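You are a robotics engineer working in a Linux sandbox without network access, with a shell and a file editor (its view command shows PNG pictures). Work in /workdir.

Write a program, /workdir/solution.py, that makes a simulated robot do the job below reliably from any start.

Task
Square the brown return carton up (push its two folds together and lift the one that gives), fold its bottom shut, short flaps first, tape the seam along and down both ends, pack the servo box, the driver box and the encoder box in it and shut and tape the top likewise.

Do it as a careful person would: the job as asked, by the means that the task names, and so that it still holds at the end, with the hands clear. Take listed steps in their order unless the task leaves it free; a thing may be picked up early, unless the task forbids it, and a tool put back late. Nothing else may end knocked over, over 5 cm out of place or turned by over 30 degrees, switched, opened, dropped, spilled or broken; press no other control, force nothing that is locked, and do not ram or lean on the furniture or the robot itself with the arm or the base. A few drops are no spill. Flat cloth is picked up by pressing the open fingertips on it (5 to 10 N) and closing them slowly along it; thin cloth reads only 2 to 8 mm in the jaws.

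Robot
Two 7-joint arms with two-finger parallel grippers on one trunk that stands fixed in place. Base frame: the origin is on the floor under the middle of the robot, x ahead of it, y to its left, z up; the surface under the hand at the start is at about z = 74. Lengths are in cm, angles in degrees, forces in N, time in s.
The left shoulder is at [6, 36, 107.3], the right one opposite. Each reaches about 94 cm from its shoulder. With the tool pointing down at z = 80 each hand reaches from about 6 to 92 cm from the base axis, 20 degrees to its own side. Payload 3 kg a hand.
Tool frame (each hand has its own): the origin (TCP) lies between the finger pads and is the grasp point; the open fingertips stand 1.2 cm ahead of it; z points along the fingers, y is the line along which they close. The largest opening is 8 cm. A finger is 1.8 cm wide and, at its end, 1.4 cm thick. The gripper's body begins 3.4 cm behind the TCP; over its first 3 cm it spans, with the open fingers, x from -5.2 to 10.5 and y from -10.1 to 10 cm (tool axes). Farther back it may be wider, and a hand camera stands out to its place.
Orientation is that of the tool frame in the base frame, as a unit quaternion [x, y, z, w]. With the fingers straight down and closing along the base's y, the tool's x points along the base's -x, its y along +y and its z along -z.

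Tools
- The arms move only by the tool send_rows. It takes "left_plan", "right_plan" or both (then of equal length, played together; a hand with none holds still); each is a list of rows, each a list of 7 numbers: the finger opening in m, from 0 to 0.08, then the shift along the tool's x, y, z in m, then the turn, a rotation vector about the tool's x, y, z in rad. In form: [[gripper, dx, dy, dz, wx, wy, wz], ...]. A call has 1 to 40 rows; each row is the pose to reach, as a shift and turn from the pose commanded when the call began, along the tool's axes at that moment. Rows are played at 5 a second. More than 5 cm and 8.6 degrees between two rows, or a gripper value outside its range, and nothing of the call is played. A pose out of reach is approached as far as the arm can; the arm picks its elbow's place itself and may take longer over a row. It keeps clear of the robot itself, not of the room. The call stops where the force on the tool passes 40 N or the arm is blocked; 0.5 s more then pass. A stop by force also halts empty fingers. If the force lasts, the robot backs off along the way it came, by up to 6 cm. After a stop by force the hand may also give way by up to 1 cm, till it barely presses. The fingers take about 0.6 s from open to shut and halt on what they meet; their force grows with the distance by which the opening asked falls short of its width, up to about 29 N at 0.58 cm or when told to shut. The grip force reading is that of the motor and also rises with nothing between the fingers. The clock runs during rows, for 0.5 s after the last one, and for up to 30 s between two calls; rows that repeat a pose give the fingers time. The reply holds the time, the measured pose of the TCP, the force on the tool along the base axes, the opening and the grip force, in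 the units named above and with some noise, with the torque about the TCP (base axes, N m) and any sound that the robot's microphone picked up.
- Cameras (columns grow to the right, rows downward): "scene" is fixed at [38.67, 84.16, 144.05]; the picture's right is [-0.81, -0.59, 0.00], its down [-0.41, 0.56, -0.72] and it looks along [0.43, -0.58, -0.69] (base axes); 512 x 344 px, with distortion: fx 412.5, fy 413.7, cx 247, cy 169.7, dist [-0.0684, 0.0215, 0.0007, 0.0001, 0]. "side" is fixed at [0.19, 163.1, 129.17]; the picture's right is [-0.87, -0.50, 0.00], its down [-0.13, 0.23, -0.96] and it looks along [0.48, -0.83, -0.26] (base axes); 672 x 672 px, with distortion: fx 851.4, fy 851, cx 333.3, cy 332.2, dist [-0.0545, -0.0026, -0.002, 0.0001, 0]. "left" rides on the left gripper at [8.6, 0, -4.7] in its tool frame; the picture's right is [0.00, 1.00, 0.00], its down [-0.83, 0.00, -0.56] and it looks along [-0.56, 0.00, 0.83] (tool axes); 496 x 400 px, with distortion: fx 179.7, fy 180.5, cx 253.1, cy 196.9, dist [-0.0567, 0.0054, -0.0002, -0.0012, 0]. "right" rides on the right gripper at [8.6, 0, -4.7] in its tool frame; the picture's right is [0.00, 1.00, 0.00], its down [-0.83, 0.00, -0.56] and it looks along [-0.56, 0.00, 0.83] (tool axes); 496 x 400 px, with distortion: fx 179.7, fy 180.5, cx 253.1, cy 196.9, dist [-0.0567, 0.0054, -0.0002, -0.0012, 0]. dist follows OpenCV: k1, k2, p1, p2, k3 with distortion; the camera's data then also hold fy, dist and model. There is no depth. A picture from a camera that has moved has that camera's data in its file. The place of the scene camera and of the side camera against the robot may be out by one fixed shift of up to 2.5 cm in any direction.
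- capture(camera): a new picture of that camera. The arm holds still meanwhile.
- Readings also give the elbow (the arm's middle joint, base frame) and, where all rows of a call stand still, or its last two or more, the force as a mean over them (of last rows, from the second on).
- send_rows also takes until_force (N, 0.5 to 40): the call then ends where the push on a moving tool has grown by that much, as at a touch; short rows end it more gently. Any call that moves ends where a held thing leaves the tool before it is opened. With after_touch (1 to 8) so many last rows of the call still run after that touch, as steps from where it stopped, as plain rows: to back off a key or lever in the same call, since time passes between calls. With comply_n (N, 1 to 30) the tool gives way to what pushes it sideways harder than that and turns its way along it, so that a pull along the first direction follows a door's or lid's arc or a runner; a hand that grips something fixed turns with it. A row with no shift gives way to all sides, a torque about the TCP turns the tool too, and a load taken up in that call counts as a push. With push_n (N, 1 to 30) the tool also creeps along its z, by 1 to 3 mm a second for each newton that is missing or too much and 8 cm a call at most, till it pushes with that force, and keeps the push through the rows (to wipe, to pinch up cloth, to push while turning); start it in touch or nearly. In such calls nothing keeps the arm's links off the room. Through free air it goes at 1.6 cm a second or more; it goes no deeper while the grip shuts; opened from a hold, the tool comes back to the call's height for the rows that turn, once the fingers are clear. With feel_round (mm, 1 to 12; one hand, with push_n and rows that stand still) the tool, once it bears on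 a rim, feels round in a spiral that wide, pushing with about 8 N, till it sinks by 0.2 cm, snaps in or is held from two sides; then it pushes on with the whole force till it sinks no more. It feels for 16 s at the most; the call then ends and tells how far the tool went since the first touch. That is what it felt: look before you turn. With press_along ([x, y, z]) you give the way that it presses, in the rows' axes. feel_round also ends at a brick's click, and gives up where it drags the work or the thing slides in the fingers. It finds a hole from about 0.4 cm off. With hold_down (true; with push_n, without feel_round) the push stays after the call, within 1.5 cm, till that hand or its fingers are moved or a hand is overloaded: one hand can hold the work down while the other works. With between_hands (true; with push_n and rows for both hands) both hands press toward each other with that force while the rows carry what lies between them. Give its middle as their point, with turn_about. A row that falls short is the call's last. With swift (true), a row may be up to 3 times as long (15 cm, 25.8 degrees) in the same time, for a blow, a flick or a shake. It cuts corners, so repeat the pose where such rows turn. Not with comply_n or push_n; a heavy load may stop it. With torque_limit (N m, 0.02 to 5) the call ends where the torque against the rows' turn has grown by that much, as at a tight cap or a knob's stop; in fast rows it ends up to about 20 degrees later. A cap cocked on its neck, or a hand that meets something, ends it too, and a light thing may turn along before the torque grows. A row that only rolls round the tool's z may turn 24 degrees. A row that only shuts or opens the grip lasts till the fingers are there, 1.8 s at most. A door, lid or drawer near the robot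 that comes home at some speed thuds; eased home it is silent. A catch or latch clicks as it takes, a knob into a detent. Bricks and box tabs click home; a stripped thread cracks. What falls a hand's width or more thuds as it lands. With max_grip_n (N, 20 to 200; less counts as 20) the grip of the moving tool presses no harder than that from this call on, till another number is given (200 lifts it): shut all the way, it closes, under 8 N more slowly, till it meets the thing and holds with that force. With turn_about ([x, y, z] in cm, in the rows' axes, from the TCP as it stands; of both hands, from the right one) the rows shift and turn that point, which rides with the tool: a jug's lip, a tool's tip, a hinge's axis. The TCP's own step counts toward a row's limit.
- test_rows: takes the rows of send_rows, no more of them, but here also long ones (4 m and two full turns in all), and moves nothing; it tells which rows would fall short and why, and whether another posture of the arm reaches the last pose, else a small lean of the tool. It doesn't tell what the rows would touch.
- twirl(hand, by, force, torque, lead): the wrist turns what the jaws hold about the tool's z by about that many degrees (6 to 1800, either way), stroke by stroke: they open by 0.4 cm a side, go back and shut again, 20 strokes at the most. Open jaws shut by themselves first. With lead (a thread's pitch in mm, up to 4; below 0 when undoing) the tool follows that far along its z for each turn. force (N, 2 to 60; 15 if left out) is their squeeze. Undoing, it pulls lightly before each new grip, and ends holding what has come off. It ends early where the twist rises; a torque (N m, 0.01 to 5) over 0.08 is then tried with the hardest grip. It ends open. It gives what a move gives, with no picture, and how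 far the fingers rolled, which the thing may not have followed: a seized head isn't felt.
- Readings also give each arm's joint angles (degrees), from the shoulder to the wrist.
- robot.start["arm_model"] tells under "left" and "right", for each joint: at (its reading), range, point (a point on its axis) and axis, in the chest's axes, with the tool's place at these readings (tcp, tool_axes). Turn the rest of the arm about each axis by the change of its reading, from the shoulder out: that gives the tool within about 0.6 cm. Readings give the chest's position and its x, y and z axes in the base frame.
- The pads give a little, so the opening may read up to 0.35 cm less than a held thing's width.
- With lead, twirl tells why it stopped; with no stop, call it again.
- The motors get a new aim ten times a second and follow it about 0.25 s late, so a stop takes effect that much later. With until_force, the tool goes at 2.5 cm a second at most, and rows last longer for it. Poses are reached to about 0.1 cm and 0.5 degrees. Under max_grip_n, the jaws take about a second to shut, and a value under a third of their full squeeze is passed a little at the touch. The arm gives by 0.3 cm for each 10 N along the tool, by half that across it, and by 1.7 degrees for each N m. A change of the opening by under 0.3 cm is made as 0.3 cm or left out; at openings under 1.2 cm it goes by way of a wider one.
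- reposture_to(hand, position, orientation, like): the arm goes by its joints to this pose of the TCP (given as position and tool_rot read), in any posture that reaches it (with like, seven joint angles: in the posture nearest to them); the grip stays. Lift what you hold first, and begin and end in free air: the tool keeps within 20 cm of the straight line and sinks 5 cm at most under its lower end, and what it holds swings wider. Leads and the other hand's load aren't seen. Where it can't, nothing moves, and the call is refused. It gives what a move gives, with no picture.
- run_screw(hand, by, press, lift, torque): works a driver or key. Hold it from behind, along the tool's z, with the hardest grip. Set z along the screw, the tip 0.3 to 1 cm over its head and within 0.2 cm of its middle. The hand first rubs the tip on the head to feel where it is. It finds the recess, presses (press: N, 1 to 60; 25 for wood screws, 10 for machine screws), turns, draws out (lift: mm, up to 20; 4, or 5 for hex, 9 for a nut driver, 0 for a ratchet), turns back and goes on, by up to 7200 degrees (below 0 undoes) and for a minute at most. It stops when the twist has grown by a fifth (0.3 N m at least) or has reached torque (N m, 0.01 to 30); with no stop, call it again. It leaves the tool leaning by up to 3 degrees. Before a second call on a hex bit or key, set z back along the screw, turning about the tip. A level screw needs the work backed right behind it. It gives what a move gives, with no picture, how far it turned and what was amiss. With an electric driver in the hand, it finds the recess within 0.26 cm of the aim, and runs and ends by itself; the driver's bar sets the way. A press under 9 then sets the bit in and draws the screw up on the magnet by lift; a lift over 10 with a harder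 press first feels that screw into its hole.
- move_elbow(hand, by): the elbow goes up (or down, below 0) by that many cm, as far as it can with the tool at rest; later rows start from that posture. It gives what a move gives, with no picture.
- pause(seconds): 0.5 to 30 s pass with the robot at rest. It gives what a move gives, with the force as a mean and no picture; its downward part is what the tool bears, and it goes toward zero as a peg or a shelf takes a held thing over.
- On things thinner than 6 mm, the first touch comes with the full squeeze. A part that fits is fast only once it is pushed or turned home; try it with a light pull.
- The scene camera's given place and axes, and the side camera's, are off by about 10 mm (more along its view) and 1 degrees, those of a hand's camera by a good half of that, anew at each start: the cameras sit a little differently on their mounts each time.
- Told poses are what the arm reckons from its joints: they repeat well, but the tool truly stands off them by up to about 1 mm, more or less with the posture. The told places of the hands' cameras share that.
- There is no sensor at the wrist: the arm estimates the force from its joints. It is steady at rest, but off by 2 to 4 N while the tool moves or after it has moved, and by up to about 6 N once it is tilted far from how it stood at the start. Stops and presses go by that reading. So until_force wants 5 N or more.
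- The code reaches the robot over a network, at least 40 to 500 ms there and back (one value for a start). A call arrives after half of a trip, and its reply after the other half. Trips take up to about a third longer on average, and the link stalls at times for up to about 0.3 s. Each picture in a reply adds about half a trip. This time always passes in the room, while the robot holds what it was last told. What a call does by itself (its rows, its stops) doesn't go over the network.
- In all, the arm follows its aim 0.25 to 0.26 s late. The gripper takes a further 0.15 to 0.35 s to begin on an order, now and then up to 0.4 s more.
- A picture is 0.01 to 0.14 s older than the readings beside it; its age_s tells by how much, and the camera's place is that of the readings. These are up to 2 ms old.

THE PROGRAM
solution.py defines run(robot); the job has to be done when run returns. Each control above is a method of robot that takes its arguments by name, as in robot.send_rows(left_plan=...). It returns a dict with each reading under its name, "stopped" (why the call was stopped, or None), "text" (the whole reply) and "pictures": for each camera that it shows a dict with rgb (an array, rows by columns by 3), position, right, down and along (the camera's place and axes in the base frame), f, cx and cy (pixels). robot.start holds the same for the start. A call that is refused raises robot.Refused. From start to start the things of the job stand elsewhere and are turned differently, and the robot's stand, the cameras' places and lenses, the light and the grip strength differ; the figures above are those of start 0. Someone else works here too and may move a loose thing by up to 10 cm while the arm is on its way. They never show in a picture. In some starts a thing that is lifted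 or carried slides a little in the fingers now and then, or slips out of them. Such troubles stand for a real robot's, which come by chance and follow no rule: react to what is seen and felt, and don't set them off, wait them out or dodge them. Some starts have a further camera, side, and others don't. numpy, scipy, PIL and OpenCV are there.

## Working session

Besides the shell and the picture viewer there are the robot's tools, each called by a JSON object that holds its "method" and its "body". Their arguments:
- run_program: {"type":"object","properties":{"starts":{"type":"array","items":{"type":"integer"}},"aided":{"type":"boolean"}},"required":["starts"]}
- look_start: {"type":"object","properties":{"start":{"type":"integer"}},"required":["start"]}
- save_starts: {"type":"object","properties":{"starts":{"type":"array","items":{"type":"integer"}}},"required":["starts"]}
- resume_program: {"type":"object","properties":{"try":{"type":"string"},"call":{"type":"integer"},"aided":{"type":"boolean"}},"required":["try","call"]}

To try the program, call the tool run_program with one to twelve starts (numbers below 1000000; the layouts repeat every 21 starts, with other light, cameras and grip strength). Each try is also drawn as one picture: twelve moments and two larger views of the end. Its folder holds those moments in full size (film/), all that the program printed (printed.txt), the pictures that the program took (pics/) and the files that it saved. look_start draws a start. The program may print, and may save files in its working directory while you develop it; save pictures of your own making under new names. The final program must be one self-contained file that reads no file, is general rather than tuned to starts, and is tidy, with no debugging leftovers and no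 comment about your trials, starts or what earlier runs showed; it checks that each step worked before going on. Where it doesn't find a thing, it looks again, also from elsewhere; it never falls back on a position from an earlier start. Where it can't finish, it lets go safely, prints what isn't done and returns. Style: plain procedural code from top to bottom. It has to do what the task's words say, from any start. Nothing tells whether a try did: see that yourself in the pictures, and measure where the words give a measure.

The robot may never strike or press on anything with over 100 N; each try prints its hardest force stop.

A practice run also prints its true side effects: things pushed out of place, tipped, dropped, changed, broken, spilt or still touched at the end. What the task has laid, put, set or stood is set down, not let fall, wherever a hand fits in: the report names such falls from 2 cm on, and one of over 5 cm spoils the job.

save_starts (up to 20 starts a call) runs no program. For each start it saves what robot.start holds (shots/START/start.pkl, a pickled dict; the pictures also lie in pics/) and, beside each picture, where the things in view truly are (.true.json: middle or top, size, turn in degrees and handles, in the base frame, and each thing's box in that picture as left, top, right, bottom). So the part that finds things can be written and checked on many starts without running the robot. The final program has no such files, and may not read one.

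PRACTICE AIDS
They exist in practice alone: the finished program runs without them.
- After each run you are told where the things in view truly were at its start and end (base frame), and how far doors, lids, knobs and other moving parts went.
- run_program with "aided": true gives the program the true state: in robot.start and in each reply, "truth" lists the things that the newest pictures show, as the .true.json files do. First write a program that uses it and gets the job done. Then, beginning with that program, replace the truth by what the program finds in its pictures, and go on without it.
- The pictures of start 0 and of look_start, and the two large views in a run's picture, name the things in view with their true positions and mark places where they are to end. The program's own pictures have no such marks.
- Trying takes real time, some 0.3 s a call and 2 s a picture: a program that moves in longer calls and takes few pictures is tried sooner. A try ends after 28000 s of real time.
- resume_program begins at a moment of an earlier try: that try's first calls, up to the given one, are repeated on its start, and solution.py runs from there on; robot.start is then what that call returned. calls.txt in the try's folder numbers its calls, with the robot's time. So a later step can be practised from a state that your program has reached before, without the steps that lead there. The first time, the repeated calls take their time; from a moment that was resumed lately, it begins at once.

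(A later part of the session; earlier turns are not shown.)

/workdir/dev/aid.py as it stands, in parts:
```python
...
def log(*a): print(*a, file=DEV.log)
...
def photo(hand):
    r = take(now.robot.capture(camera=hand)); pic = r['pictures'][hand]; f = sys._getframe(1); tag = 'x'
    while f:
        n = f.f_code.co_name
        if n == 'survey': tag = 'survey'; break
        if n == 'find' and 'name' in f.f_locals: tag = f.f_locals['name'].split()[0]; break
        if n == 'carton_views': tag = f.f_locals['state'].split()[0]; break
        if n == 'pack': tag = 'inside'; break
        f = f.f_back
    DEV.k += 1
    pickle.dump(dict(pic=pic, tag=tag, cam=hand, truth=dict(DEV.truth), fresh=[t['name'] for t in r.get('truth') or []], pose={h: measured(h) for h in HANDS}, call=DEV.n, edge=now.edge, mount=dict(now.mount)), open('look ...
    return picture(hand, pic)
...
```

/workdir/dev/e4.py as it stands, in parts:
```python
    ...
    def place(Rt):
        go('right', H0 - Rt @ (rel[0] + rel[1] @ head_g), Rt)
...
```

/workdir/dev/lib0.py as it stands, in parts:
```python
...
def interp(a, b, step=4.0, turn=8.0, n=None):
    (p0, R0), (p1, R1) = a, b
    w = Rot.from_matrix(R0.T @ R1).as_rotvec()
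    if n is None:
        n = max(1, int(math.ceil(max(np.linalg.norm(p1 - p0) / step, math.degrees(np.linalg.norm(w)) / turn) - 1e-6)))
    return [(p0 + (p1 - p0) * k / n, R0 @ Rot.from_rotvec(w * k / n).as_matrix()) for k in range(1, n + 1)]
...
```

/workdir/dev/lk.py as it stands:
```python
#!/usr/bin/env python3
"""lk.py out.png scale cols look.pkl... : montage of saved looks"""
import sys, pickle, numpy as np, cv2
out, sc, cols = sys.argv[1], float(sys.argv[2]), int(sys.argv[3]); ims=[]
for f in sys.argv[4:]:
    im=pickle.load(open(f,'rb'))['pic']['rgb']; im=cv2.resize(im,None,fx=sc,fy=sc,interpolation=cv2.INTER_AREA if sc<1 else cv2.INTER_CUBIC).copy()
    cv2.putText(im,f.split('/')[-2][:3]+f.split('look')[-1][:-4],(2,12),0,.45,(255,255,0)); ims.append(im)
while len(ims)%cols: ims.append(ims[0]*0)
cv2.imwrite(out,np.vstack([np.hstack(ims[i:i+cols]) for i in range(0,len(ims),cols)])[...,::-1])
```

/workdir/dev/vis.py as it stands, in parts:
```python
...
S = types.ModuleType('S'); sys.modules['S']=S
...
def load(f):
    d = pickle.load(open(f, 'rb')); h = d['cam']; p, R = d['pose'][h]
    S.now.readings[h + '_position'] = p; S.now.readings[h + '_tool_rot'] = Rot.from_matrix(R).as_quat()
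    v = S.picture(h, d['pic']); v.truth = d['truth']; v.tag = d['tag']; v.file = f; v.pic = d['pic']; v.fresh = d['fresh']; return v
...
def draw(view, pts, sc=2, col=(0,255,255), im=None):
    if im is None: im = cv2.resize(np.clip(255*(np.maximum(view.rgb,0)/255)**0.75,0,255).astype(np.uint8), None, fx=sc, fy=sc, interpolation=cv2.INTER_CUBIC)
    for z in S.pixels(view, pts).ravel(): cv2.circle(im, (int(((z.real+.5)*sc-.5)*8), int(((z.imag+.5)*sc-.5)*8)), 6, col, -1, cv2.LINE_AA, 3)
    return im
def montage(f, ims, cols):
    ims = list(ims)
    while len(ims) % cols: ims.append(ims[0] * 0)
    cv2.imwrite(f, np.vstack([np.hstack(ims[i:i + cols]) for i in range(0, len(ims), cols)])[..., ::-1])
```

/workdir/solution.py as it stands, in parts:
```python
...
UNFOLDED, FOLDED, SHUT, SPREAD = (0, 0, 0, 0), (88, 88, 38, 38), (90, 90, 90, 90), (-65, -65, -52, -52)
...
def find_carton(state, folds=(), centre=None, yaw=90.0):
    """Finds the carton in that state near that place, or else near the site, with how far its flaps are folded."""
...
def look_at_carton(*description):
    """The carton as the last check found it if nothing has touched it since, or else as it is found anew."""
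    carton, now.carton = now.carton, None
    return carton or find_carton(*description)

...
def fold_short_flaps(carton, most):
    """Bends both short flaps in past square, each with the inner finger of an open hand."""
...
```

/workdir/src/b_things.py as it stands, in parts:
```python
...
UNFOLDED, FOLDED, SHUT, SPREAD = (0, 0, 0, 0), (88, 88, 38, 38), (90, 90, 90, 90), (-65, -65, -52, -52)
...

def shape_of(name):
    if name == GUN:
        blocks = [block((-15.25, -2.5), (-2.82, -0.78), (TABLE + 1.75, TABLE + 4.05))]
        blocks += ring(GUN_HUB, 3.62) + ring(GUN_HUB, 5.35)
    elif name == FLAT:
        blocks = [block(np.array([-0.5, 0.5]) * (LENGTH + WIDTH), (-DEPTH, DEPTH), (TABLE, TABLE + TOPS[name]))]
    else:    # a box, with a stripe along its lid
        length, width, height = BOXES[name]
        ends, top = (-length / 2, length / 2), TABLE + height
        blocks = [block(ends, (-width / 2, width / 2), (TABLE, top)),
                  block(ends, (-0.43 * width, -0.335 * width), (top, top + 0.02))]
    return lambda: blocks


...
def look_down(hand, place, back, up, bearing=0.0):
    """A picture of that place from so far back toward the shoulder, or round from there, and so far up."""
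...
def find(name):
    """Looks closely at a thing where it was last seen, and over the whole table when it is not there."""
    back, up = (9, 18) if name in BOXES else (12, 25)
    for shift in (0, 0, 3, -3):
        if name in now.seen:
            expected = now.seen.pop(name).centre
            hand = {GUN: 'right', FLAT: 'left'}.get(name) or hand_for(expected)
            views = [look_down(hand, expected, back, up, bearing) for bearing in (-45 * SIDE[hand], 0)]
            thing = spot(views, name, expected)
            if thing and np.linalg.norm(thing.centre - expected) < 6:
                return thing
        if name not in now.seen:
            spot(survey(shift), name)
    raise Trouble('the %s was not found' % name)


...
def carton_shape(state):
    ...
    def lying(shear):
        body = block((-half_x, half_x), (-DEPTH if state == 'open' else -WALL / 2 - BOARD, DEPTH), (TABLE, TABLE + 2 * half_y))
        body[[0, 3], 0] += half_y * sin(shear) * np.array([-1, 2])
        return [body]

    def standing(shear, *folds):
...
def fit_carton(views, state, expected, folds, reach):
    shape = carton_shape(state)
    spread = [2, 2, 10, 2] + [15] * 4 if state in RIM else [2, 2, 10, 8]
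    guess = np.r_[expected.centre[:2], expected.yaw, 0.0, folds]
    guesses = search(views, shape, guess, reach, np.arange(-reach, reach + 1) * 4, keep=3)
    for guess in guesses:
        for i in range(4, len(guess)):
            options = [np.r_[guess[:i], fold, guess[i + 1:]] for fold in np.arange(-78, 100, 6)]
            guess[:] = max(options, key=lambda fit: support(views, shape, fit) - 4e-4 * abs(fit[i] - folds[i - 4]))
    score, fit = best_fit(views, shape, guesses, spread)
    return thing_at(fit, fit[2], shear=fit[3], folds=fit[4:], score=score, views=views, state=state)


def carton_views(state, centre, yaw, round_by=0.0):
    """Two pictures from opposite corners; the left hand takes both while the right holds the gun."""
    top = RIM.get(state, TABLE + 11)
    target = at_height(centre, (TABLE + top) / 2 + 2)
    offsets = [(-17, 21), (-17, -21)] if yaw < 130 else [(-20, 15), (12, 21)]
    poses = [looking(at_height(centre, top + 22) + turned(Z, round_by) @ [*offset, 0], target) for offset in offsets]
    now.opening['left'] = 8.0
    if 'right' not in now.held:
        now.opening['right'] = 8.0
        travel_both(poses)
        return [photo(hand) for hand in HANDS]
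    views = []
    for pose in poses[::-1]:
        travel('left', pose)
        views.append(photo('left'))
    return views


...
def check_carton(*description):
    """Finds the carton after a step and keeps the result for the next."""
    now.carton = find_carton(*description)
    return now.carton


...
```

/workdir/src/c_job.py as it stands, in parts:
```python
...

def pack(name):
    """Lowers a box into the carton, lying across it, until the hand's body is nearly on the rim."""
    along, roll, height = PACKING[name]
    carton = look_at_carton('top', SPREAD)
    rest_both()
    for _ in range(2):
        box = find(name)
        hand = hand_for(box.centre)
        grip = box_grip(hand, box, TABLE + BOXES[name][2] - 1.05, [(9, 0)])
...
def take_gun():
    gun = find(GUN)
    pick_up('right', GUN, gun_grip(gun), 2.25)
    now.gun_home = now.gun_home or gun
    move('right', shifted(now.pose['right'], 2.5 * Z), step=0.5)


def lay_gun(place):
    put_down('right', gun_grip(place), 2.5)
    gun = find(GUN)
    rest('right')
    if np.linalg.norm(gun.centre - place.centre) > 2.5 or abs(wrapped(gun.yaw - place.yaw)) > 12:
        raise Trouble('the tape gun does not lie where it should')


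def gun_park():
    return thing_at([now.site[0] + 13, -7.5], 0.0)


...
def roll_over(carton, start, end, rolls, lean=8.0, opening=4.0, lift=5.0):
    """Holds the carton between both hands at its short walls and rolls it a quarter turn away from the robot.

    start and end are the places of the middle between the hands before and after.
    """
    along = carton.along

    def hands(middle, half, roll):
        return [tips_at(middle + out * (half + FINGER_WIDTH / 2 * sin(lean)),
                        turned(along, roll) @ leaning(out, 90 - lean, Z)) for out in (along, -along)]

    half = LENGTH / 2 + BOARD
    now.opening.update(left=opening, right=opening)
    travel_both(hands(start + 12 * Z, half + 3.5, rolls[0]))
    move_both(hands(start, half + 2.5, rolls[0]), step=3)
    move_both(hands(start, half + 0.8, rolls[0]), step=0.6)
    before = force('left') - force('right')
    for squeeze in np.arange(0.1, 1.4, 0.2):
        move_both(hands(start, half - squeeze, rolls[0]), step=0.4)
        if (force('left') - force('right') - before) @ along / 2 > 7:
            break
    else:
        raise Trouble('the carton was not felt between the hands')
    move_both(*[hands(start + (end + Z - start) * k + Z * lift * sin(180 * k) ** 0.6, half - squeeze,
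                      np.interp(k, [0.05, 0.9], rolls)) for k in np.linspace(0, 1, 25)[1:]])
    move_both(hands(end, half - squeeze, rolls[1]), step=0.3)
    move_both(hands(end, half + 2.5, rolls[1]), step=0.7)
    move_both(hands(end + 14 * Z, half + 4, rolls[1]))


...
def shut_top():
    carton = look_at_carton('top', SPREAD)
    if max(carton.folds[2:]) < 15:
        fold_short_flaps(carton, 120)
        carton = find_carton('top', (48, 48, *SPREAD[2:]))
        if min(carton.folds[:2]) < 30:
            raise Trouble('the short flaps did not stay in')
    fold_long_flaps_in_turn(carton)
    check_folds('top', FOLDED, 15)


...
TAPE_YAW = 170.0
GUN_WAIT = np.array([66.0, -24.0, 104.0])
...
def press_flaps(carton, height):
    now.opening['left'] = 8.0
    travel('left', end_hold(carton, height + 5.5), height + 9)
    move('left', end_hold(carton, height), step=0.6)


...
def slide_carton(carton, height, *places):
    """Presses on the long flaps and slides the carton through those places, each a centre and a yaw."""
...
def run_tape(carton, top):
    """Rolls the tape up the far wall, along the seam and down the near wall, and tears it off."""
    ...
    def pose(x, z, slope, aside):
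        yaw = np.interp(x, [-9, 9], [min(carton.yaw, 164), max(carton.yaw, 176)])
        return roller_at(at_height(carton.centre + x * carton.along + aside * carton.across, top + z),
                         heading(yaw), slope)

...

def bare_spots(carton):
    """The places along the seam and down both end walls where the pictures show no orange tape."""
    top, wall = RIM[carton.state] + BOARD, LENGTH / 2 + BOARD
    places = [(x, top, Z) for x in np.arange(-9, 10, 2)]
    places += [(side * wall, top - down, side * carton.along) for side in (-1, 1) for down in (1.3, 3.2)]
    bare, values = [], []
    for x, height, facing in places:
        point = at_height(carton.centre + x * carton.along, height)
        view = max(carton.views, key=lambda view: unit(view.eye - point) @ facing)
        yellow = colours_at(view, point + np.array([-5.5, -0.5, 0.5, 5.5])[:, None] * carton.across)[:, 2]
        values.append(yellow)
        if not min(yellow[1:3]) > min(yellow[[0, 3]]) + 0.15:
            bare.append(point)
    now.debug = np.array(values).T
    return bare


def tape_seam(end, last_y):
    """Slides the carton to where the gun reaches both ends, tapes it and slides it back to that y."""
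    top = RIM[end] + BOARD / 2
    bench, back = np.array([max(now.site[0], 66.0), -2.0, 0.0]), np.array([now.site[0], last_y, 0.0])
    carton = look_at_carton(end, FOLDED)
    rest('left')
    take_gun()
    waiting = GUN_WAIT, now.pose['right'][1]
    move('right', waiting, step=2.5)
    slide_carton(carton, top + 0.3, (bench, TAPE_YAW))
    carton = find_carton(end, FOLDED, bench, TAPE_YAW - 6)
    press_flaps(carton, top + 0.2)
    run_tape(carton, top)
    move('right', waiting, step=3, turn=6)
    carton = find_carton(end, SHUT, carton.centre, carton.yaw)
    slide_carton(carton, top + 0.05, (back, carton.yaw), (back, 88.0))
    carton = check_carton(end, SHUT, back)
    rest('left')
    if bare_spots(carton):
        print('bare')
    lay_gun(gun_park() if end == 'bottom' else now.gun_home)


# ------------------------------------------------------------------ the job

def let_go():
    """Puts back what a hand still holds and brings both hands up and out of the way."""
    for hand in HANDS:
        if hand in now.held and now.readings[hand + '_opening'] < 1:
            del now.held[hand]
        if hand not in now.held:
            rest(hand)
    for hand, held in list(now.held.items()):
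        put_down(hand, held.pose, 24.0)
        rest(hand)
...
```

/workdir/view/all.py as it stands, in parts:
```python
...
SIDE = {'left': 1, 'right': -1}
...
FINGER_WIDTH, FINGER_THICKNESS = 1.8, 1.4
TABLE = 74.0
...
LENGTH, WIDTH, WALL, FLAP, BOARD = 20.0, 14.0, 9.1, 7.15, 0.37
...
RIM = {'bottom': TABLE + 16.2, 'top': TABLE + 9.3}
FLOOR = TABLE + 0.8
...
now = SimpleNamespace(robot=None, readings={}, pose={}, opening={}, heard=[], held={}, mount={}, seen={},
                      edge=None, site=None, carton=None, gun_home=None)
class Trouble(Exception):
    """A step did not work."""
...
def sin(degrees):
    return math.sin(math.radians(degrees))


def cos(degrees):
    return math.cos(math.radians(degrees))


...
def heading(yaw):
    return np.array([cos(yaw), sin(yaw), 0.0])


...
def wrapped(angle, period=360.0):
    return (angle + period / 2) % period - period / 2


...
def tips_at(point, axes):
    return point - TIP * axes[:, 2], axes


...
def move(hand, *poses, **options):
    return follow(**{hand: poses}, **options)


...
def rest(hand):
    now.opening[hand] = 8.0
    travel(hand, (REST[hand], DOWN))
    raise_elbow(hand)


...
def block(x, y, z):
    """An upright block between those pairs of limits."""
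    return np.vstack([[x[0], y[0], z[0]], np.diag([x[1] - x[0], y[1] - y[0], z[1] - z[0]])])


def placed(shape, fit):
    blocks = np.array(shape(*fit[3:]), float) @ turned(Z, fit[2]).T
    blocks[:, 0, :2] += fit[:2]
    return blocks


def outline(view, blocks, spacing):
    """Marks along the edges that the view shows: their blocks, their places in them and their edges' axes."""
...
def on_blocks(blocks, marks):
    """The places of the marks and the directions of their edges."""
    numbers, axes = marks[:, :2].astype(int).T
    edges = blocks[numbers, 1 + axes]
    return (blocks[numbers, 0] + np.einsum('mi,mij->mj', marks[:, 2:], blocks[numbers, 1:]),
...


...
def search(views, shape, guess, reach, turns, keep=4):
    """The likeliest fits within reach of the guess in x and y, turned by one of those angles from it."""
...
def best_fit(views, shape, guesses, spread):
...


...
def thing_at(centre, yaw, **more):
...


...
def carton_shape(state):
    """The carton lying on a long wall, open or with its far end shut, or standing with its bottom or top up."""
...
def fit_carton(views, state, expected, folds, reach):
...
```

```bash
cd /workdir && grep -nE "red t_" runs/056_start0/log.txt | cut -c1-170 | tail -4; echo; sed -n '/#### 8/,/#### 9/p' runs/056_start2/log.txt | cut -c1-150 | tail -42; grep -A8 "fold_short_flaps" runs/053_start6/log.txt runs/052_start6/log.txt -h | cut -c1-150 | head -24
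```

```text
51:64 release:733 R76.8,-9.3,76.9 F-0,-1,1 o4.40 | [red t_81.5,-7.6,76.9_y0_t0]  
214:230 roll_over:984 L70.7,32.2,81.2 F-0,-3,2 o2.51 R72.5,3.8,81.2 F-3,-1,0 o2.53 | C75.2,18.2,78.7_y-87_t90 [red t_82.0,-8.3,76.9_y0_t0]  

158 roll:1207 R36.3,1.6,94.4 F-3,0,-4 o2.20 q-9,5,49 |   
159 roll:1207 L68.0,-1.8,91.8 F7,-0,10 R36.9,1.3,90.4 F-9,1,-3 o2.20 q-10,19,44 | C65.2,-9.8,85.6_y-12_t90 sw17.3,0.2 rip rip 
160 roll:1207 R36.9,1.3,87.4 F-9,1,-4 o2.20 q-8,27,40 | C65.3,-9.8,85.6_y-12_t90 sw17.2,0.2  
161 roll:1207 R36.3,1.5,90.5 F-1,0,-5 o2.20 q-9,19,44 | C65.1,-9.8,85.6_y-12_t90 sw17.0,0.3  
162 roll:1207 R37.1,1.3,87.4 F-12,1,-4 o2.21 q-8,27,40 | C65.8,-9.7,85.6_y-10_t90 bt=-2 sw17.4,0.3  
163 roll:1207 L67.9,-1.8,91.8 F3,1,11 R36.6,2.7,90.5 F-2,0,-4 o2.21 q-9,21,46 | C65.6,-9.7,85.6_y-10_t90 sw16.4,0.3  
164 roll:1207 L68.0,-1.8,91.8 F6,0,11 R37.4,2.5,87.4 F-12,2,-4 o2.21 q-8,29,41 | C65.8,-9.7,85.6_y-10_t90 sw17.2,0.2  
165 roll:1207 R36.0,0.3,90.4 F-2,-0,-5 o2.21 q-11,18,45 | C65.7,-9.7,85.6_y-10_t90 sw17.1,0.3  
166 roll:1207 R36.8,0.1,87.4 F-9,1,-4 o2.21 q-10,27,40 | sw16.7,0.3  
167 roll:1207 L67.9,-1.8,91.8 F2,0,12 R41.6,0.2,109.9 F-2,-0,-4 o2.21 q-5,-26,41 | C65.6,-9.7,85.6_y-10_t90 sw16.4,0.3 snap 
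168 lift_off:1174 L67.6,-1.9,97.1 F1,-2,-1 | sw17.2,0.2  
169 rest:225 L58.0,46.0,106.1 F1,-1,-0 | sw16.5,0.2  
170 roll:1207 R57.1,-2.2,114.5 F-2,-2,-5 o2.20 q-13,-4,36 | sw16.8,0.2  
171 tape_seam:1275 R66.1,-24.1,104.0 F-1,0,-3 o2.20 q-17,6,29 | sw17.2,0.3  
172 carton_views:675 L73.2,10.1,109.6 F1,-1,-1 | bt=-2  
174 carton_views:675 L53.6,6.6,110.0 F2,1,-0 | sw17.2,0.2  
   carton bottom [66.89 -2.51] 170 sh-1 s0.55 [97 69 89 91] err [0.03 0.12] -0.1 true [90, 90, 90, 90]
176 press_flaps:1169 L59.3,-1.3,97.0 F3,0,1 | bt=-2  
177 press_flaps:1170 L59.4,-1.2,91.8 F-2,-1,9 | sw17.2,0.3  
178 slide_carton:1186 L62.6,25.5,91.8 F-3,-2,10 q-70,60,77 | C59.6,17.0,85.6_y-59_t90 bt=10 ft=-2 sw17.2,0.2  
179 slide_carton:1186 L63.6,25.6,91.8 F-3,-1,9 q-67,63,77 | C59.8,17.6,85.6_y-65_t90  
180 lift_off:1174 L63.6,25.5,97.4 F1,-1,-1 q-70,61,84 | bt=3 sw17.8,0.3  
181 carton_views:675 L52.3,4.5,110.3 F0,1,-0 q-72,-2,111 |   
183 carton_views:675 L52.3,31.6,110.3 F1,-1,-1 q-97,67,116 | bt=3  
   carton bottom [66.16 20.47] 115 sh2 s0.54 [84 89 90 76] err [-0.15 -0.14] -0.1 true [90, 90, 90, 90]
185 rest:225 L58.0,46.0,106.1 F1,-1,-0 q-95,49,101 |   
186 raise_elbow:216 L58.0,46.0,106.0 F2,1,-1 R66.0,-24.0,104.0 F-1,0,-3 o2.20 q-17,6,29 | sw17.8,0.2  
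   bare 1 
 [[0.34 0.36 0.35 0.34 0.34 0.35 0.32 0.37 0.34 0.32 0.31 0.42 0.19 0.18]
 [0.75 0.76 0.72 0.68 0.76 0.82 0.79 0.81 0.8  0.72 0.26 0.19 0.6  0.63]
 [0.75 0.77 0.61 0.67 0.73 0.83 0.85 0.83 0.78 0.78 0.34 0.16 0.57 0.63]
 [0.32 0.33 0.27 0.28 0.34 0.35 0.33 0.36 0.31 0.34 0.06 0.19 0.22 0.22]]
187 put_down:739 R71.8,-9.3,78.0 F-0,0,-4 o2.20 | sw18.1,0.3  
188 put_down:740 L58.0,46.0,106.0 F0,-2,-1 R71.8,-9.2,77.0 F-1,0,-1 o2.20 | sw17.7,0.3  
189 release:733 R71.9,-9.2,76.9 F-0,0,0 o4.40 | [red t_76.5,-7.3,76.9_y0_t0]  
190 put_down:742 R71.9,-9.2,84.8 F-0,1,-0 o4.40 q4,42,20 |   
191 look_down:601 R74.6,-12.4,96.4 F-1,1,2 q-8,44,37 |   
193 look_down:601 R72.8,-10.6,96.2 F-0,1,1 q-3,40,31 |   
   found tape gun [76.29 -7.28] -0 s0.90 err [-0.21  0.02] -0.1
195 rest:225 R56.0,-18.0,106.0 F1,1,0 q-17,-3,36 | bt=3  
196 raise_elbow:216 L58.0,46.0,106.0 F-0,1,-1 R56.0,-18.0,106.0 F0,1,0 q-1,-2,20 |   
#### 9 taping its bottom t=456
257 fold_short_flaps:534 L67.5,40.9,81.9 F0,-1,-1 R65.0,-6.3,81.9 F-1,-2,1 |   
258 fold_short_flaps:535 L67.0,28.5,81.8 F3,-1,4 R65.6,6.0,81.8 F-4,-2,7 | C73.4,17.2,78.7_y-93_t90 ft=-50 lt=108 rt=107 [servo_66.8,23.6,76.8_y-2_t0]
259 fold_short_flaps:536 L66.9,29.6,85.3 F0,-2,-2 R65.6,4.8,85.3 F-2,0,1 | lt=50 rt=48  
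260 fold_short_flaps:537 L66.9,29.6,93.4 F1,-1,-2 R65.5,4.8,93.3 F-2,0,1 | rt=47  
#### short2
261 find_carton:815 L66.0,24.0,107.0 F0,0,1 R57.1,-4.0,104.1 F0,-2,2 |   
   carton top [66.21 17.28  0.  ] 87.0
264 fold_long_flaps_in_turn:562 L70.5,17.1,91.5 F2,0,-2 q-15,38,37 R54.9,17.9,88.8 F1,0,2 |   
265 fold_long_flaps_in_turn:563 L70.5,17.1,84.6 F0,1,4 q-12,44,33 | C73.5,17.2,78.7_y-92_t90 lt=87 rt=87 [servo_66.9,23.6,76.8_y-2_t0] [drive_66.7,11.
266 fold_long_flaps_in_turn:564 R61.2,17.4,85.0 F-1,-0,-3 | lt=88  
   limit? right [59.2, 48.8, -14.2, 87.8, -71.8, 31.9, 115.7]
267 fold_long_flaps_in_turn:565 L70.4,17.0,87.4 F0,0,-0 q-14,41,35 R61.2,17.5,85.1 F-1,-1,1 | lt=84 rt=85  
```

```bash
cd /workdir && sed -n '/#### 8/,/#### 9/p' runs/056_start2/log.txt | cut -c1-150 | sed -n '16,42p'; ls runs/056_start2/look_*bottom*; python3 dev/lk.py view/a.png 1 2 $(ls runs/056_start2/look_*bottom* | tail -4)
```

```text
136 carton_views:675 L53.6,7.3,110.0 F3,-1,0 q65,-9,-33 |   
   carton bottom [65.93 -2.71] 165 sh-2 s0.54 [89 86 42 47] err [0.04 0.16] -0.0 true [86, 86, 44, 46]
138 press_flaps:1169 L58.6,-0.8,97.1 F3,-1,0 q70,18,-35 |   
139 press_flaps:1170 L58.6,-0.9,92.4 F0,-0,16 q66,24,-31 | bb=80 fb=80 lb=89 rb=89  
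140 run_tape:1224 R76.8,-5.5,113.9 F-1,-1,-4 o2.20 q-5,26,27 | bb=81 fb=81 sw16.5,0.1  
141 roll:1207 R82.9,-7.3,102.2 F-1,-0,-4 o2.20 q-3,47,22 | bb=82 sw16.7,0.1  
142 roll:1207 R81.5,-7.0,102.2 F3,-1,-4 o2.20 q-4,44,23 | sw17.0,0.1  
143 roll:1207 R80.4,-6.8,105.0 F4,0,-6 o2.28 q-5,40,24 | sw16.8,0.1 rip 
144 roll:1207 R80.4,-6.8,107.9 F3,-0,-3 o2.28 q-4,38,24 | C64.0,-9.8,85.7_y-15_t90 sw17.1,0.2 rip 
145 roll:1207 L58.6,-0.9,92.2 F2,-2,9 q66,24,-31 R76.8,-5.6,111.2 F0,-0,-3 o2.20 q-6,29,26 | C64.0,-9.8,85.6_y-15_t90 bb=84 fb=84 sw16.2,0.2  
146 roll:1207 R76.1,-5.5,111.2 F-0,-1,-4 o2.20 q-6,28,26 | bb=85 fb=85 sw17.0,0.3  
147 roll:1207 L58.6,-0.8,91.8 F4,-1,5 q66,24,-31 R73.3,-4.6,110.5 F1,-0,7 o2.20 q-7,25,28 | bb=90 fb=90 lb=90 rb=90 sw16.7,0.3 rip 
148 roll:1207 R70.5,-3.9,110.5 F-0,-1,9 o2.20 q-8,21,29 |  rip 
149 run_tape:1230 L57.5,-0.5,94.5 F1,-1,0 q70,20,-35 |   
150 run_tape:1231 L69.0,3.2,92.5 F-0,-0,0 | sw16.5,0.3  
151 run_tape:1233 L69.0,3.2,91.8 F-2,-1,11 | sw16.7,0.3  
152 roll:1207 R65.1,-2.5,110.6 F-0,-1,8 o2.20 q-8,14,31 | sw16.5,0.3 rip rip 
153 roll:1207 R60.8,-1.3,110.6 F-0,-1,10 o2.20 q-8,9,32 | sw17.2,0.2 rip rip 
154 roll:1207 R56.4,-0.1,110.6 F1,-1,10 o2.20 q-8,3,33 | sw17.0,0.2 rip 
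155 roll:1207 R36.0,1.7,94.4 F-3,0,-5 o2.20 q-8,5,49 | sw17.1,0.3  
156 run_tape:1236 L67.7,-1.9,92.4 F1,-3,1 | sw16.8,0.2  
157 run_tape:1237 L67.7,-1.9,91.8 F-4,2,12 | sw16.9,0.3  
158 roll:1207 R36.3,1.6,94.4 F-3,0,-4 o2.20 q-9,5,49 |   
159 roll:1207 L68.0,-1.8,91.8 F7,-0,10 R36.9,1.3,90.4 F-9,1,-3 o2.20 q-10,19,44 | C65.2,-9.8,85.6_y-12_t90 sw17.3,0.2 rip rip 
160 roll:1207 R36.9,1.3,87.4 F-9,1,-4 o2.20 q-8,27,40 | C65.3,-9.8,85.6_y-12_t90 sw17.2,0.2  
161 roll:1207 R36.3,1.5,90.5 F-1,0,-5 o2.20 q-9,19,44 | C65.1,-9.8,85.6_y-12_t90 sw17.0,0.3  
162 roll:1207 R37.1,1.3,87.4 F-12,1,-4 o2.21 q-8,27,40 | C65.8,-9.7,85.6_y-10_t90 bt=-2 sw17.4,0.3  
runs/056_start2/look_029_bottom_left.pkl
runs/056_start2/look_030_bottom_right.pkl
runs/056_start2/look_031_bottom_left.pkl
runs/056_start2/look_032_bottom_right.pkl
runs/056_start2/look_033_bottom_left.pkl
runs/056_start2/look_034_bottom_right.pkl
runs/056_start2/look_037_bottom_left.pkl
runs/056_start2/look_038_bottom_left.pkl
runs/056_start2/look_039_bottom_left.pkl
runs/056_start2/look_040_bottom_left.pkl
runs/056_start2/look_041_bottom_left.pkl
runs/056_start2/look_042_bottom_left.pkl
```

View /workdir/view/a.png

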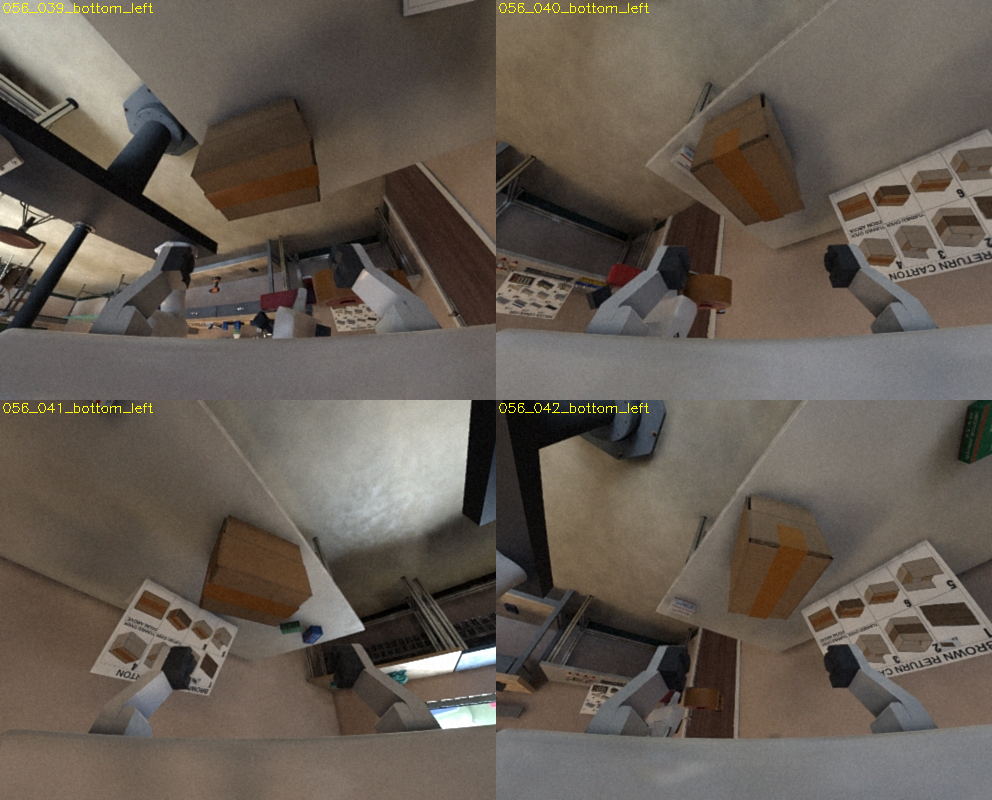

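```bash
cd /workdir && cat > dev/gx <<'EOF'
#!/bin/sh
# gx STEP RUN file.py : resume state before STEP of RUN and run experiment(robot) from file
/workdir/dev/go $1 $1 $2 >/tmp/gx.txt; cat /tmp/gx.txt
cat $3 >> /workdir/solution.py
cat >> /workdir/solution.py <<'EOT'
def steps(): return [('experiment', experiment)] * 20
EOT
EOF
chmod +x dev/gx; cat > dev/x1.py <<'EOF'
def experiment():
    carton = look_at_carton('top', SPREAD)
    for most in (132, 140):
        fold_short_flaps(carton, most)
        carton = find_carton('top', (48, 48, *SPREAD[2:]))
EOF
dev/gx 15 056_start2 dev/x1.py
```

```text
resume at call 307
```

{"method": "resume_program", "body": {"try": "056_start2", "call": 307, "aided": true}}

```text
start 2: the program ran to its end; ended at 802 s after 17 calls; force stops 0; side effects: none; picture: runs/057_start2/film.png
truly, at the start (base frame, cm): brown return carton middle [74.2, 39.1, 74.2], turned -84.0 degrees; servo box middle [74.1, 72.5, 76.1], turned 40.0 degrees; brown return carton inside top [70.3, 38.7, 81.3], turned -84.0 degrees; driver box middle [78.6, 60.9, 75.5], turned -18.0 degrees; encoder box middle [62.2, -16.1, 75.7], turned 139.0 degrees; brown return carton right bottom flap middle [68.3, 21.4, 74.4], turned to -0.0 degrees (shut 90.0, open 0.0); brown return carton back bottom flap middle [67.6, 24.3, 75.1], turned to 0.0 degrees (shut 90.0, open 0.0); red tape gun middle [75.2, 2.4, 76.9], turned 2.0 degrees; brown return carton back wall middle [75.7, 25.2, 75.1], turned to 178.0 degrees (shut 90.0, open 0.0); brown return carton left bottom flap middle [66.2, 41.3, 74.8], turned to 0.0 degrees (shut 90.0, open 0.0); brown return carton front bottom flap middle [66.1, 38.2, 74.2], turned to 0.0 degrees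 (shut 90.0, open 0.0)
truly, at the end (base frame, cm): brown return carton middle [70.4, 18.8, 78.7], turned -69.0 degrees; servo box middle [61.7, 22.5, 76.8], turned 21.0 degrees; brown return carton inside top [63.7, 16.2, 74.8], turned -69.0 degrees; driver box middle [66.4, 10.8, 76.2], turned -160.0 degrees; encoder box middle [64.3, 15.8, 76.2], turned 22.0 degrees; brown return carton back top flap middle [54.3, 12.5, 85.4], turned to -53.2 degrees (shut 90.0, open 0.0); brown return carton left top flap middle [61.1, 22.8, 84.8], turned to 59.0 degrees (shut 90.0, open 0.0); brown return carton right top flap middle [66.2, 9.6, 84.6], turned to 61.8 degrees (shut 90.0, open 0.0); brown return carton left wall middle [60.0, 25.7, 78.7], turned to 89.8 degrees (shut 90.0, open 0.0); brown return carton back wall middle [57.0, 13.6, 78.7], turned to 90.2 degrees (shut 90.0, open 0.0); brown return carton right wall middle [67.4, 6.7, 78.7], turned to 89.8 degrees (shut 90.0, open 0.0); brown return carton front top flap middle [72.9, 19.8, 85.6], turned to -49.1 degrees (shut 90.0, open 0.0); brown return carton left bottom flap middle [61.3, 22.4, 74.5], turned to 89.7 degrees (shut 90.0, open 0.0); brown return carton back bottom flap middle [60.3, 14.9, 74.2], turned to 90.1 degrees (shut 90.0, open 0.0); brown return carton right bottom flap middle [66.1, 10.0, 74.5], turned to 89.8 degrees (shut 90.0, open 0.0); brown return carton front bottom flap middle [67.0, 17.5, 74.2], turned to 90.0 degrees (shut 90.0, open 0.0)
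truly, parts that move: brown return carton right bottom flap turns from 90 (shut) to 0 (open) degrees: -0 at the start, -0 to 153.8 on the way, 89.8 at the end; brown return carton back bottom flap turns from 90 (shut) to 0 (open) degrees: 0 at the start, 0 to 90.4 on the way, 90.1 at the end; brown return carton back wall turns from 90 (shut) to 0 (open) degrees: 178 at the start, 45 to 178 on the way, 90.2 at the end; brown return carton left bottom flap turns from 90 (shut) to 0 (open) degrees: 0 at the start, 0 to 159.4 on the way, 89.7 at the end; brown return carton front bottom flap turns from 90 (shut) to 0 (open) degrees: 0 at the start, 0 to 90.2 on the way, 90 at the end; brown return carton left wall turns from 90 (shut) to 0 (open) degrees: 2 at the start, 2 to 135 on the way, 89.8 at the end; brown return carton left top flap turns from 90 (shut) to 0 (open) degrees: 0 at the start, -139.7 to 123.1 on the way, 59 at the end; brown return carton front top flap turns from 90 (shut) to 0 (open) degrees: 0 at the start, -95.8 to 10 on the way, -49.1 at the end
```

```bash
cd /workdir && W=230 dev/lg 22
```

```text
308 carton_views:671 L52.5,31.4,104.0 F1,-1,-0 R52.4,4.6,104.0 F-0,2,1 | C70.3,18.8,78.7_y-69_t90 bb=90 bt=-53 fb=90 ft=-49 lb=90 lt=-73 lw=90 rb=90  
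   carton top [63.69 16.29] 111 sh0 s0.76 [-72 -71 -49 -52] err [0.09 0.08] 0.5 true [-73, -72, -49, -53]
311 fold_short_flaps:1042 L55.2,38.0,81.2 F1,-1,2 R72.5,-5.6,81.6 F0,1,7 | rt=-72 [red t_76.5,-9.2,76.9_y0_t0]  
312 fold_short_flaps:1043 L59.6,26.9,81.5 F1,-4,4 R68.1,5.6,81.6 F-0,3,5 | C70.4,18.8,78.7_y-69_t90 bt=-53 lt=119 rt=116 [encod_64.3,15.8,76.2_y22_t4]  
313 fold_short_flaps:1044 L59.2,27.7,85.4 F2,-1,-2 R68.3,4.7,85.4 F-1,2,1 | lt=52 rt=51  
314 fold_short_flaps:1045 L59.2,27.8,93.3 F1,-2,-0 R68.4,4.8,93.4 F-0,1,0 |   
315 carton_views:671 L52.4,31.5,104.1 F0,-1,-0 R52.3,4.5,104.1 F-1,-0,1 |   
   carton top [63.68 16.19] 112 sh-1 s0.72 [ 50  52 -48 -52] err [-0.02 -0.01] 0.6 true [52, 51, -49, -53]
318 fold_short_flaps:1042 L57.3,32.3,86.7 F2,-1,2 R70.1,0.1,86.6 F-1,0,0 | [red t_76.2,-8.4,76.9_y-5_t0]  
319 fold_short_flaps:1043 L59.4,27.1,81.6 F3,-6,6 R68.1,5.2,81.3 F-1,4,4 | bb=90 lt=123 rt=127  
320 fold_short_flaps:1044 L59.0,27.8,85.3 F3,-1,0 R68.3,4.6,85.3 F-0,2,1 | lt=59 rt=62  
321 fold_short_flaps:1045 L59.0,27.7,93.3 F2,-0,-1 R68.3,4.7,93.2 F-2,1,0 |   
322 carton_views:671 L52.5,31.6,104.1 F2,-1,-1 R52.4,4.5,104.1 F-1,2,-0 |   
   carton top [63.68 16.25] 111 sh-1 s0.70 [ 57  55 -48 -52] err [-0.03  0.05] 0.3 true [59, 62, -49, -53]
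#### 16 experiment t=802
```

```bash
cd /workdir && cat > dev/fv.py <<'EOF'
"""fv.py out.png scale fit.pkl... : redo carton fits offline and draw them"""
exec(open('/workdir/dev/vis.py').read())
def true_carton(tr,state):
    T=lambda n: tr.get(n) or tr.get('brown return carton '+n)
    t = T('brown return carton'); yaw = 90 + S.wrapped(t['yaw'] - 90, 180)
    if yaw < 30: yaw += 180
    c = np.array(t['centre']); ac = np.cross(S.heading(yaw), S.Z)
    if state == 'bottom': c = c + 7.18 * ac
    if state == 'top': c = c - 7.18 * ac
    if T('left wall'): c = c - S.heading(t['yaw']) * 7 * S.sin(T('left wall')['now'] - 90)
    return S.thing_at(c, yaw), T('left wall') and T('left wall')['now']
def refit(f,state=None):
    d=pickle.load(open(f,'rb')); fs=[glob.glob(os.path.dirname(f)+'/look_%03d_*'%k)[0] for k in d['looks']]
    S.now.mount.update(pickle.load(open(fs[0],'rb'))['mount']); vs=[load(x) for x in fs]
    x=S.fit_carton(vs,state or d['state'],S.thing_at(*d['expected']),d['folds'],d['reach']); t,w=true_carton(vs[-1].truth,d['state'])
    print(f.split('runs/')[-1],x.state,'s%.2f sh%.0f'%(x.score,x.shear),x.folds.round(),'err',(x.centre-t.centre)[:2],'%.1f'%(x.yaw-t.yaw),'wall',w)
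    return x,vs
if __name__=='__main__':
    ims=[]
    for f in sys.argv[3:]:
        x,vs=refit(f)
        b=S.placed(S.carton_shape(x.state),np.r_[x.centre[:2],x.yaw,x.shear,x.folds])
        for v in vs:
            sc=int(sys.argv[2]); ims.append(draw(v,S.on_blocks(b,S.outline(v,b,.7))[0],sc)[50*sc:290*sc,130*sc:380*sc])
    if sys.argv[1]!='-': montage(sys.argv[1],ims,2)
EOF
python3 dev/fv.py view/a.png 2 $(for r in 056_start0 056_start2; do k=$(ls runs/$r/look_*open_right* | head -1 | sed 's/.*look_\([0-9]*\)_.*/\1/'); echo runs/$r/fit_$k.pkl; done)
```

```text
056_start0/fit_030.pkl open s0.44 sh-1 [] err [ 0.1  -0.94] -2.2 wall 79.9
056_start2/fit_028.pkl open s0.49 sh-2 [] err [-0.08 -0.35] -0.4 wall 79.5
```

View /workdir/view/a.png

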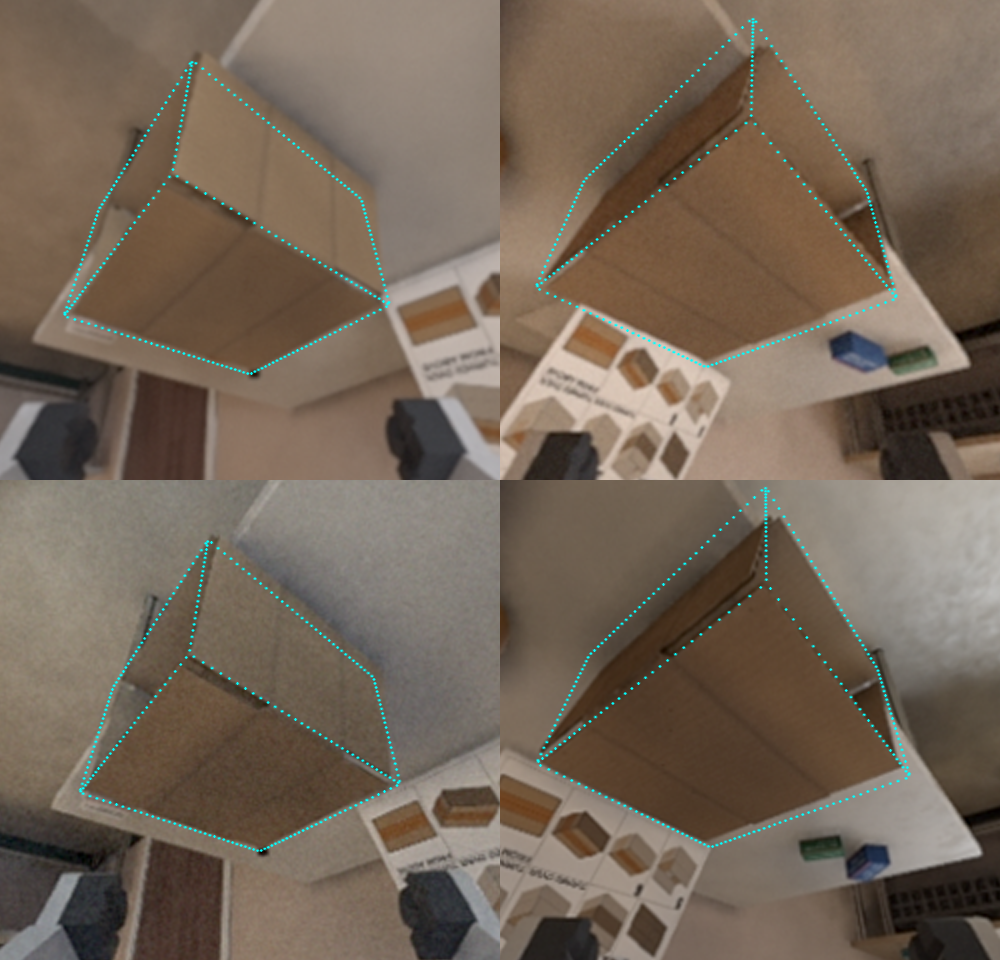

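```bash
cd /workdir && python3 - <<'EOF'
p='src/b_things.py'; s=open(p).read()
s=s.replace('''        body[[0, 3], 0] += half_y * sin(shear) * np.array([-1, 2])
        return [body]
''','''        body[0, 0] -= WIDTH / 2 * sin(shear)
        body[3] = WIDTH * X * sin(shear) + (WIDTH * cos(shear) + 2 * BOARD) * Z
        return [body]
''')
s=s.replace('''    guess = np.r_[expected.centre[:2], expected.yaw, 0.0, folds]
    guesses = search(views, shape, guess, reach, np.arange(-reach, reach + 1) * 4, keep=3)
''','''    guesses = []
    for shear in (-18, -10, -2, 6) if state == 'open' else (0,):
        guesses += search(views, shape, np.r_[expected.centre[:2], expected.yaw, shear, folds], reach,
                          np.arange(-reach, reach + 1) * 4, keep=2 if state == 'open' else 3)
''')
s=s.replace('''    offsets = [(-17, 21), (-17, -21)] if yaw < 130 else [(-20, 15), (12, 21)]
''','''    offsets = [(-17, 21), (-17, -21)] if yaw < 130 else [(-20, 15), (12, 21)]
    if yaw < 130 and 'right' not in now.held:
        round_by += np.clip(yaw - 90, -20, 25)
''')
s=s.replace('''def shape_of(name):''','''def shape_of(name, ground=TABLE):''')
s=s.replace('''        ends, top = (-length / 2, length / 2), TABLE + height
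        blocks = [block(ends, (-width / 2, width / 2), (TABLE, top)),''','''        ends, top = (-length / 2, length / 2), ground + height
        blocks = [block(ends, (-width / 2, width / 2), (ground, top)),''')
open(p,'w').write(s)

p='src/c_job.py'; s=open(p).read()
s=s.replace("return thing_at([now.site[0] + 13, -7.5], 0.0)","return thing_at([now.site[0] + 17, -7.5], 0.0)")
s=s.replace('''    start and end are the places of the middle between the hands before and after.
    """
    along = carton.along

    def hands(middle, half, roll):
        return [tips_at(middle + out * (half + FINGER_WIDTH / 2 * sin(lean)),
''','''    start and end are the places of the middle between the hands before and after; it ends square to the robot.
    """
    def hands(middle, half, roll):
        along = heading(np.interp(roll, rolls, [carton.yaw, 90]))
        return [tips_at(middle + out * (half + FINGER_WIDTH / 2 * sin(lean)),
''')
s=s.replace("before) @ along / 2 > 7","before) @ carton.along / 2 > 7")
s=s.replace('''        fold_short_flaps(carton, 120)
        carton = find_carton('top', (48, 48, *SPREAD[2:]))
        if min(carton.folds[:2]) < 30:''','''        fold_short_flaps(carton, 140)
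        carton = find_carton('top', (58, 58, *SPREAD[2:]))
        if min(carton.folds[:2]) < 48:''')
a=s.index('def tape_seam'); b=s.index('# ------------------------------------------------------------------ the job')
s=s[:a]+'''def tape_seam(end, last_y):
    """Slides the carton to where the gun reaches both ends, tapes it and slides it back to that y."""
    top = RIM[end] + BOARD / 2
    bench, back = np.array([max(now.site[0], 66.0), -2.0, 0.0]), np.array([now.site[0], last_y, 0.0])
    carton = look_at_carton(end, FOLDED)
    rest('left')
    take_gun()
    waiting = GUN_WAIT, now.pose['right'][1]
    move('right', waiting, step=2.5)
    for _ in range(4):
        slide_carton(carton, top + 0.3, (bench, TAPE_YAW))
        carton = find_carton(end, FOLDED, bench, TAPE_YAW - 6)
        if np.linalg.norm(carton.centre - bench) < 2.5 and abs(carton.yaw - TAPE_YAW) < 9:
            break
    else:
        raise Trouble('the carton would not slide to where it is taped')
    press_flaps(carton, top + 0.2)
    run_tape(carton, top)
    move('right', waiting, step=3, turn=6)
    carton = find_carton(end, SHUT, carton.centre, carton.yaw)
    for _ in range(4):
        slide_carton(carton, top + 0.05, (back, carton.yaw), (back, 85.0))
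        carton = find_carton(end, SHUT, back, 100.0)
        if np.linalg.norm(carton.centre - back) < 4 and carton.yaw < 112:
            break
    else:
        raise Trouble('the carton would not slide back')
    rest('left')
    lay_gun(gun_park() if end == 'bottom' else now.gun_home)
    if bare_spots(check_carton(end, SHUT, carton.centre, carton.yaw)):
        print('bare')


'''+s[b:]
s=s.replace('''    now.seen.pop(name)
    look_down(hand, carton.centre, 5, 24)
    rest(hand)
''','''    now.seen.pop(name)
    box = in_carton(name, hand, carton, down[0])
    rest(hand)
''')
s=s.replace('''def pack(name):''','''def in_carton(name, hand, carton, place):
    """How that box lies on the carton's floor near that place."""
    views = [look_down(hand, carton.centre, back, 27, bearing) for back, bearing in ((4, -45 * SIDE[hand]), (8, 0))]
    lid = shape_of(name, FLOOR - 0.1)()
    lid[0][0, 2] += lid[0][3, 2] - 0.02
    lid[0][3, 2] = 0.02
    guesses = search(views, lambda: lid, np.r_[place[:2], carton.yaw + 90], 3.0, np.r_[-10:11:5, 170:191:5])
    score, fit = best_fit(views, lambda: lid, guesses, [2, 2, 10])
    return thing_at(fit, fit[2], score=score)


def pack(name):''')
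open(p,'w').write(s)

p='dev/aid.py'; s=open(p).read()
s=s.replace("def bare_spots(carton):",'''_in_carton = in_carton
def in_carton(name, *a):
    x = _in_carton(name, *a); t = T(name)
    log('   found inside', name, x.centre[:2], '%.0f s%.2f' % (x.yaw, x.score), t and ((x.centre - t['centre'])[:2], t['centre'][2], t['yaw'], t.get('tilt'))); return x
def bare_spots(carton):''')
s=s.replace("if n == 'pack': tag","if n == 'in_carton': tag")
open(p,'w').write(s)
EOF
python3 dev/fv.py - 2 runs/056_start0/fit_030.pkl runs/056_start2/fit_028.pkl; dev/go 0 99 - 3
```

```text
056_start0/fit_030.pkl open s0.64 sh-10 [] err [0.17 0.12] -1.7 wall 79.9
056_start2/fit_028.pkl open s0.63 sh-11 [] err [0.05 0.37] -0.1 wall 79.5
```

```bash
cd /workdir && cat > dev/sm <<'EOF'
#!/usr/bin/env python3
"""sm RUNPREFIX: short summary of the logs"""
import sys, glob, re
for d in sorted(glob.glob('/workdir/runs/%s*' % sys.argv[1])):
    try: L = open(d + '/log.txt').read().splitlines()
    except OSError: continue
    last = [l for l in L if l.startswith('####')]; out = []
    step = 0; low = {}
    for i, l in enumerate(L):
        if l.startswith('####'): step = int(l.split()[1])
        if l.startswith('TROUBLE'): out.append('  T@%d call %s: %s' % (step, [x for x in L[:i] if x[:1].isdigit()][-1].split()[0], l[8:110]))
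        if l.startswith('Traceback'): out.append('  CRASH ' + ' | '.join(L[i:][-5:])[:300])
        m = re.match(r'\s+(found inside|found|carton) ([a-z]+).* s(-?\d\.\d+)', l)
        if m:
            k = ('in' if 'inside' in l else '') + m.group(2)[:3]; low[k] = min(low.get(k, 1), float(m.group(3)))
            e = re.search(r'err \[\s*(\S+)\s+(\S+?)\s*\] (\S+)', l)
            if e and (max(abs(float(e.group(1))), abs(float(e.group(2)))) > 0.6 or abs(float(e.group(3))) > 3.5): out.append('  E@%d' % step + l[:130])
        if re.match(r'\s+bare [1-9]', l): out.append('  B@%d' % step + l)
        if re.search(r'thud|crack|crunch|tear', l): out.append('  S@%d ' % step + l[:20] + ' ' + l[-60:])
    print(d.split('/')[-1], last[-1][5:] if last else '-', ' '.join('%s%.0f' % (k, 100 * v) for k, v in low.items())); 
    for o in out[:10]: print(o)
EOF
chmod +x dev/sm; dev/sm 056
```

```text
056_start0 12 opening its top t=595 dri78 enc73 tap85 fla82 ope44 bot54 hal55 top57 ser90
  E@5   carton open [68.35 15.03] 90 sh-1 s0.44 [] err [ 0.1  -0.94] -2.2
  E@5   carton open [68.17 14.96] 91 sh0 s0.48 [] err [-0.07 -1.01] -1.4
  T@12 call 260: stopped in row 5 (left hand): the held thing left the tool; the commanded pose is now the measured one
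056_start2 15 packing the encoder box t=752 enc82 tap90 fla75 ope49 bot54 hal52 top68 ser87 dri85
  B@8   bare 1 
  T@15 call 319: stopped in row 9 (left hand): the force on the tool passed its limit at 50 N (the readings are from af
```

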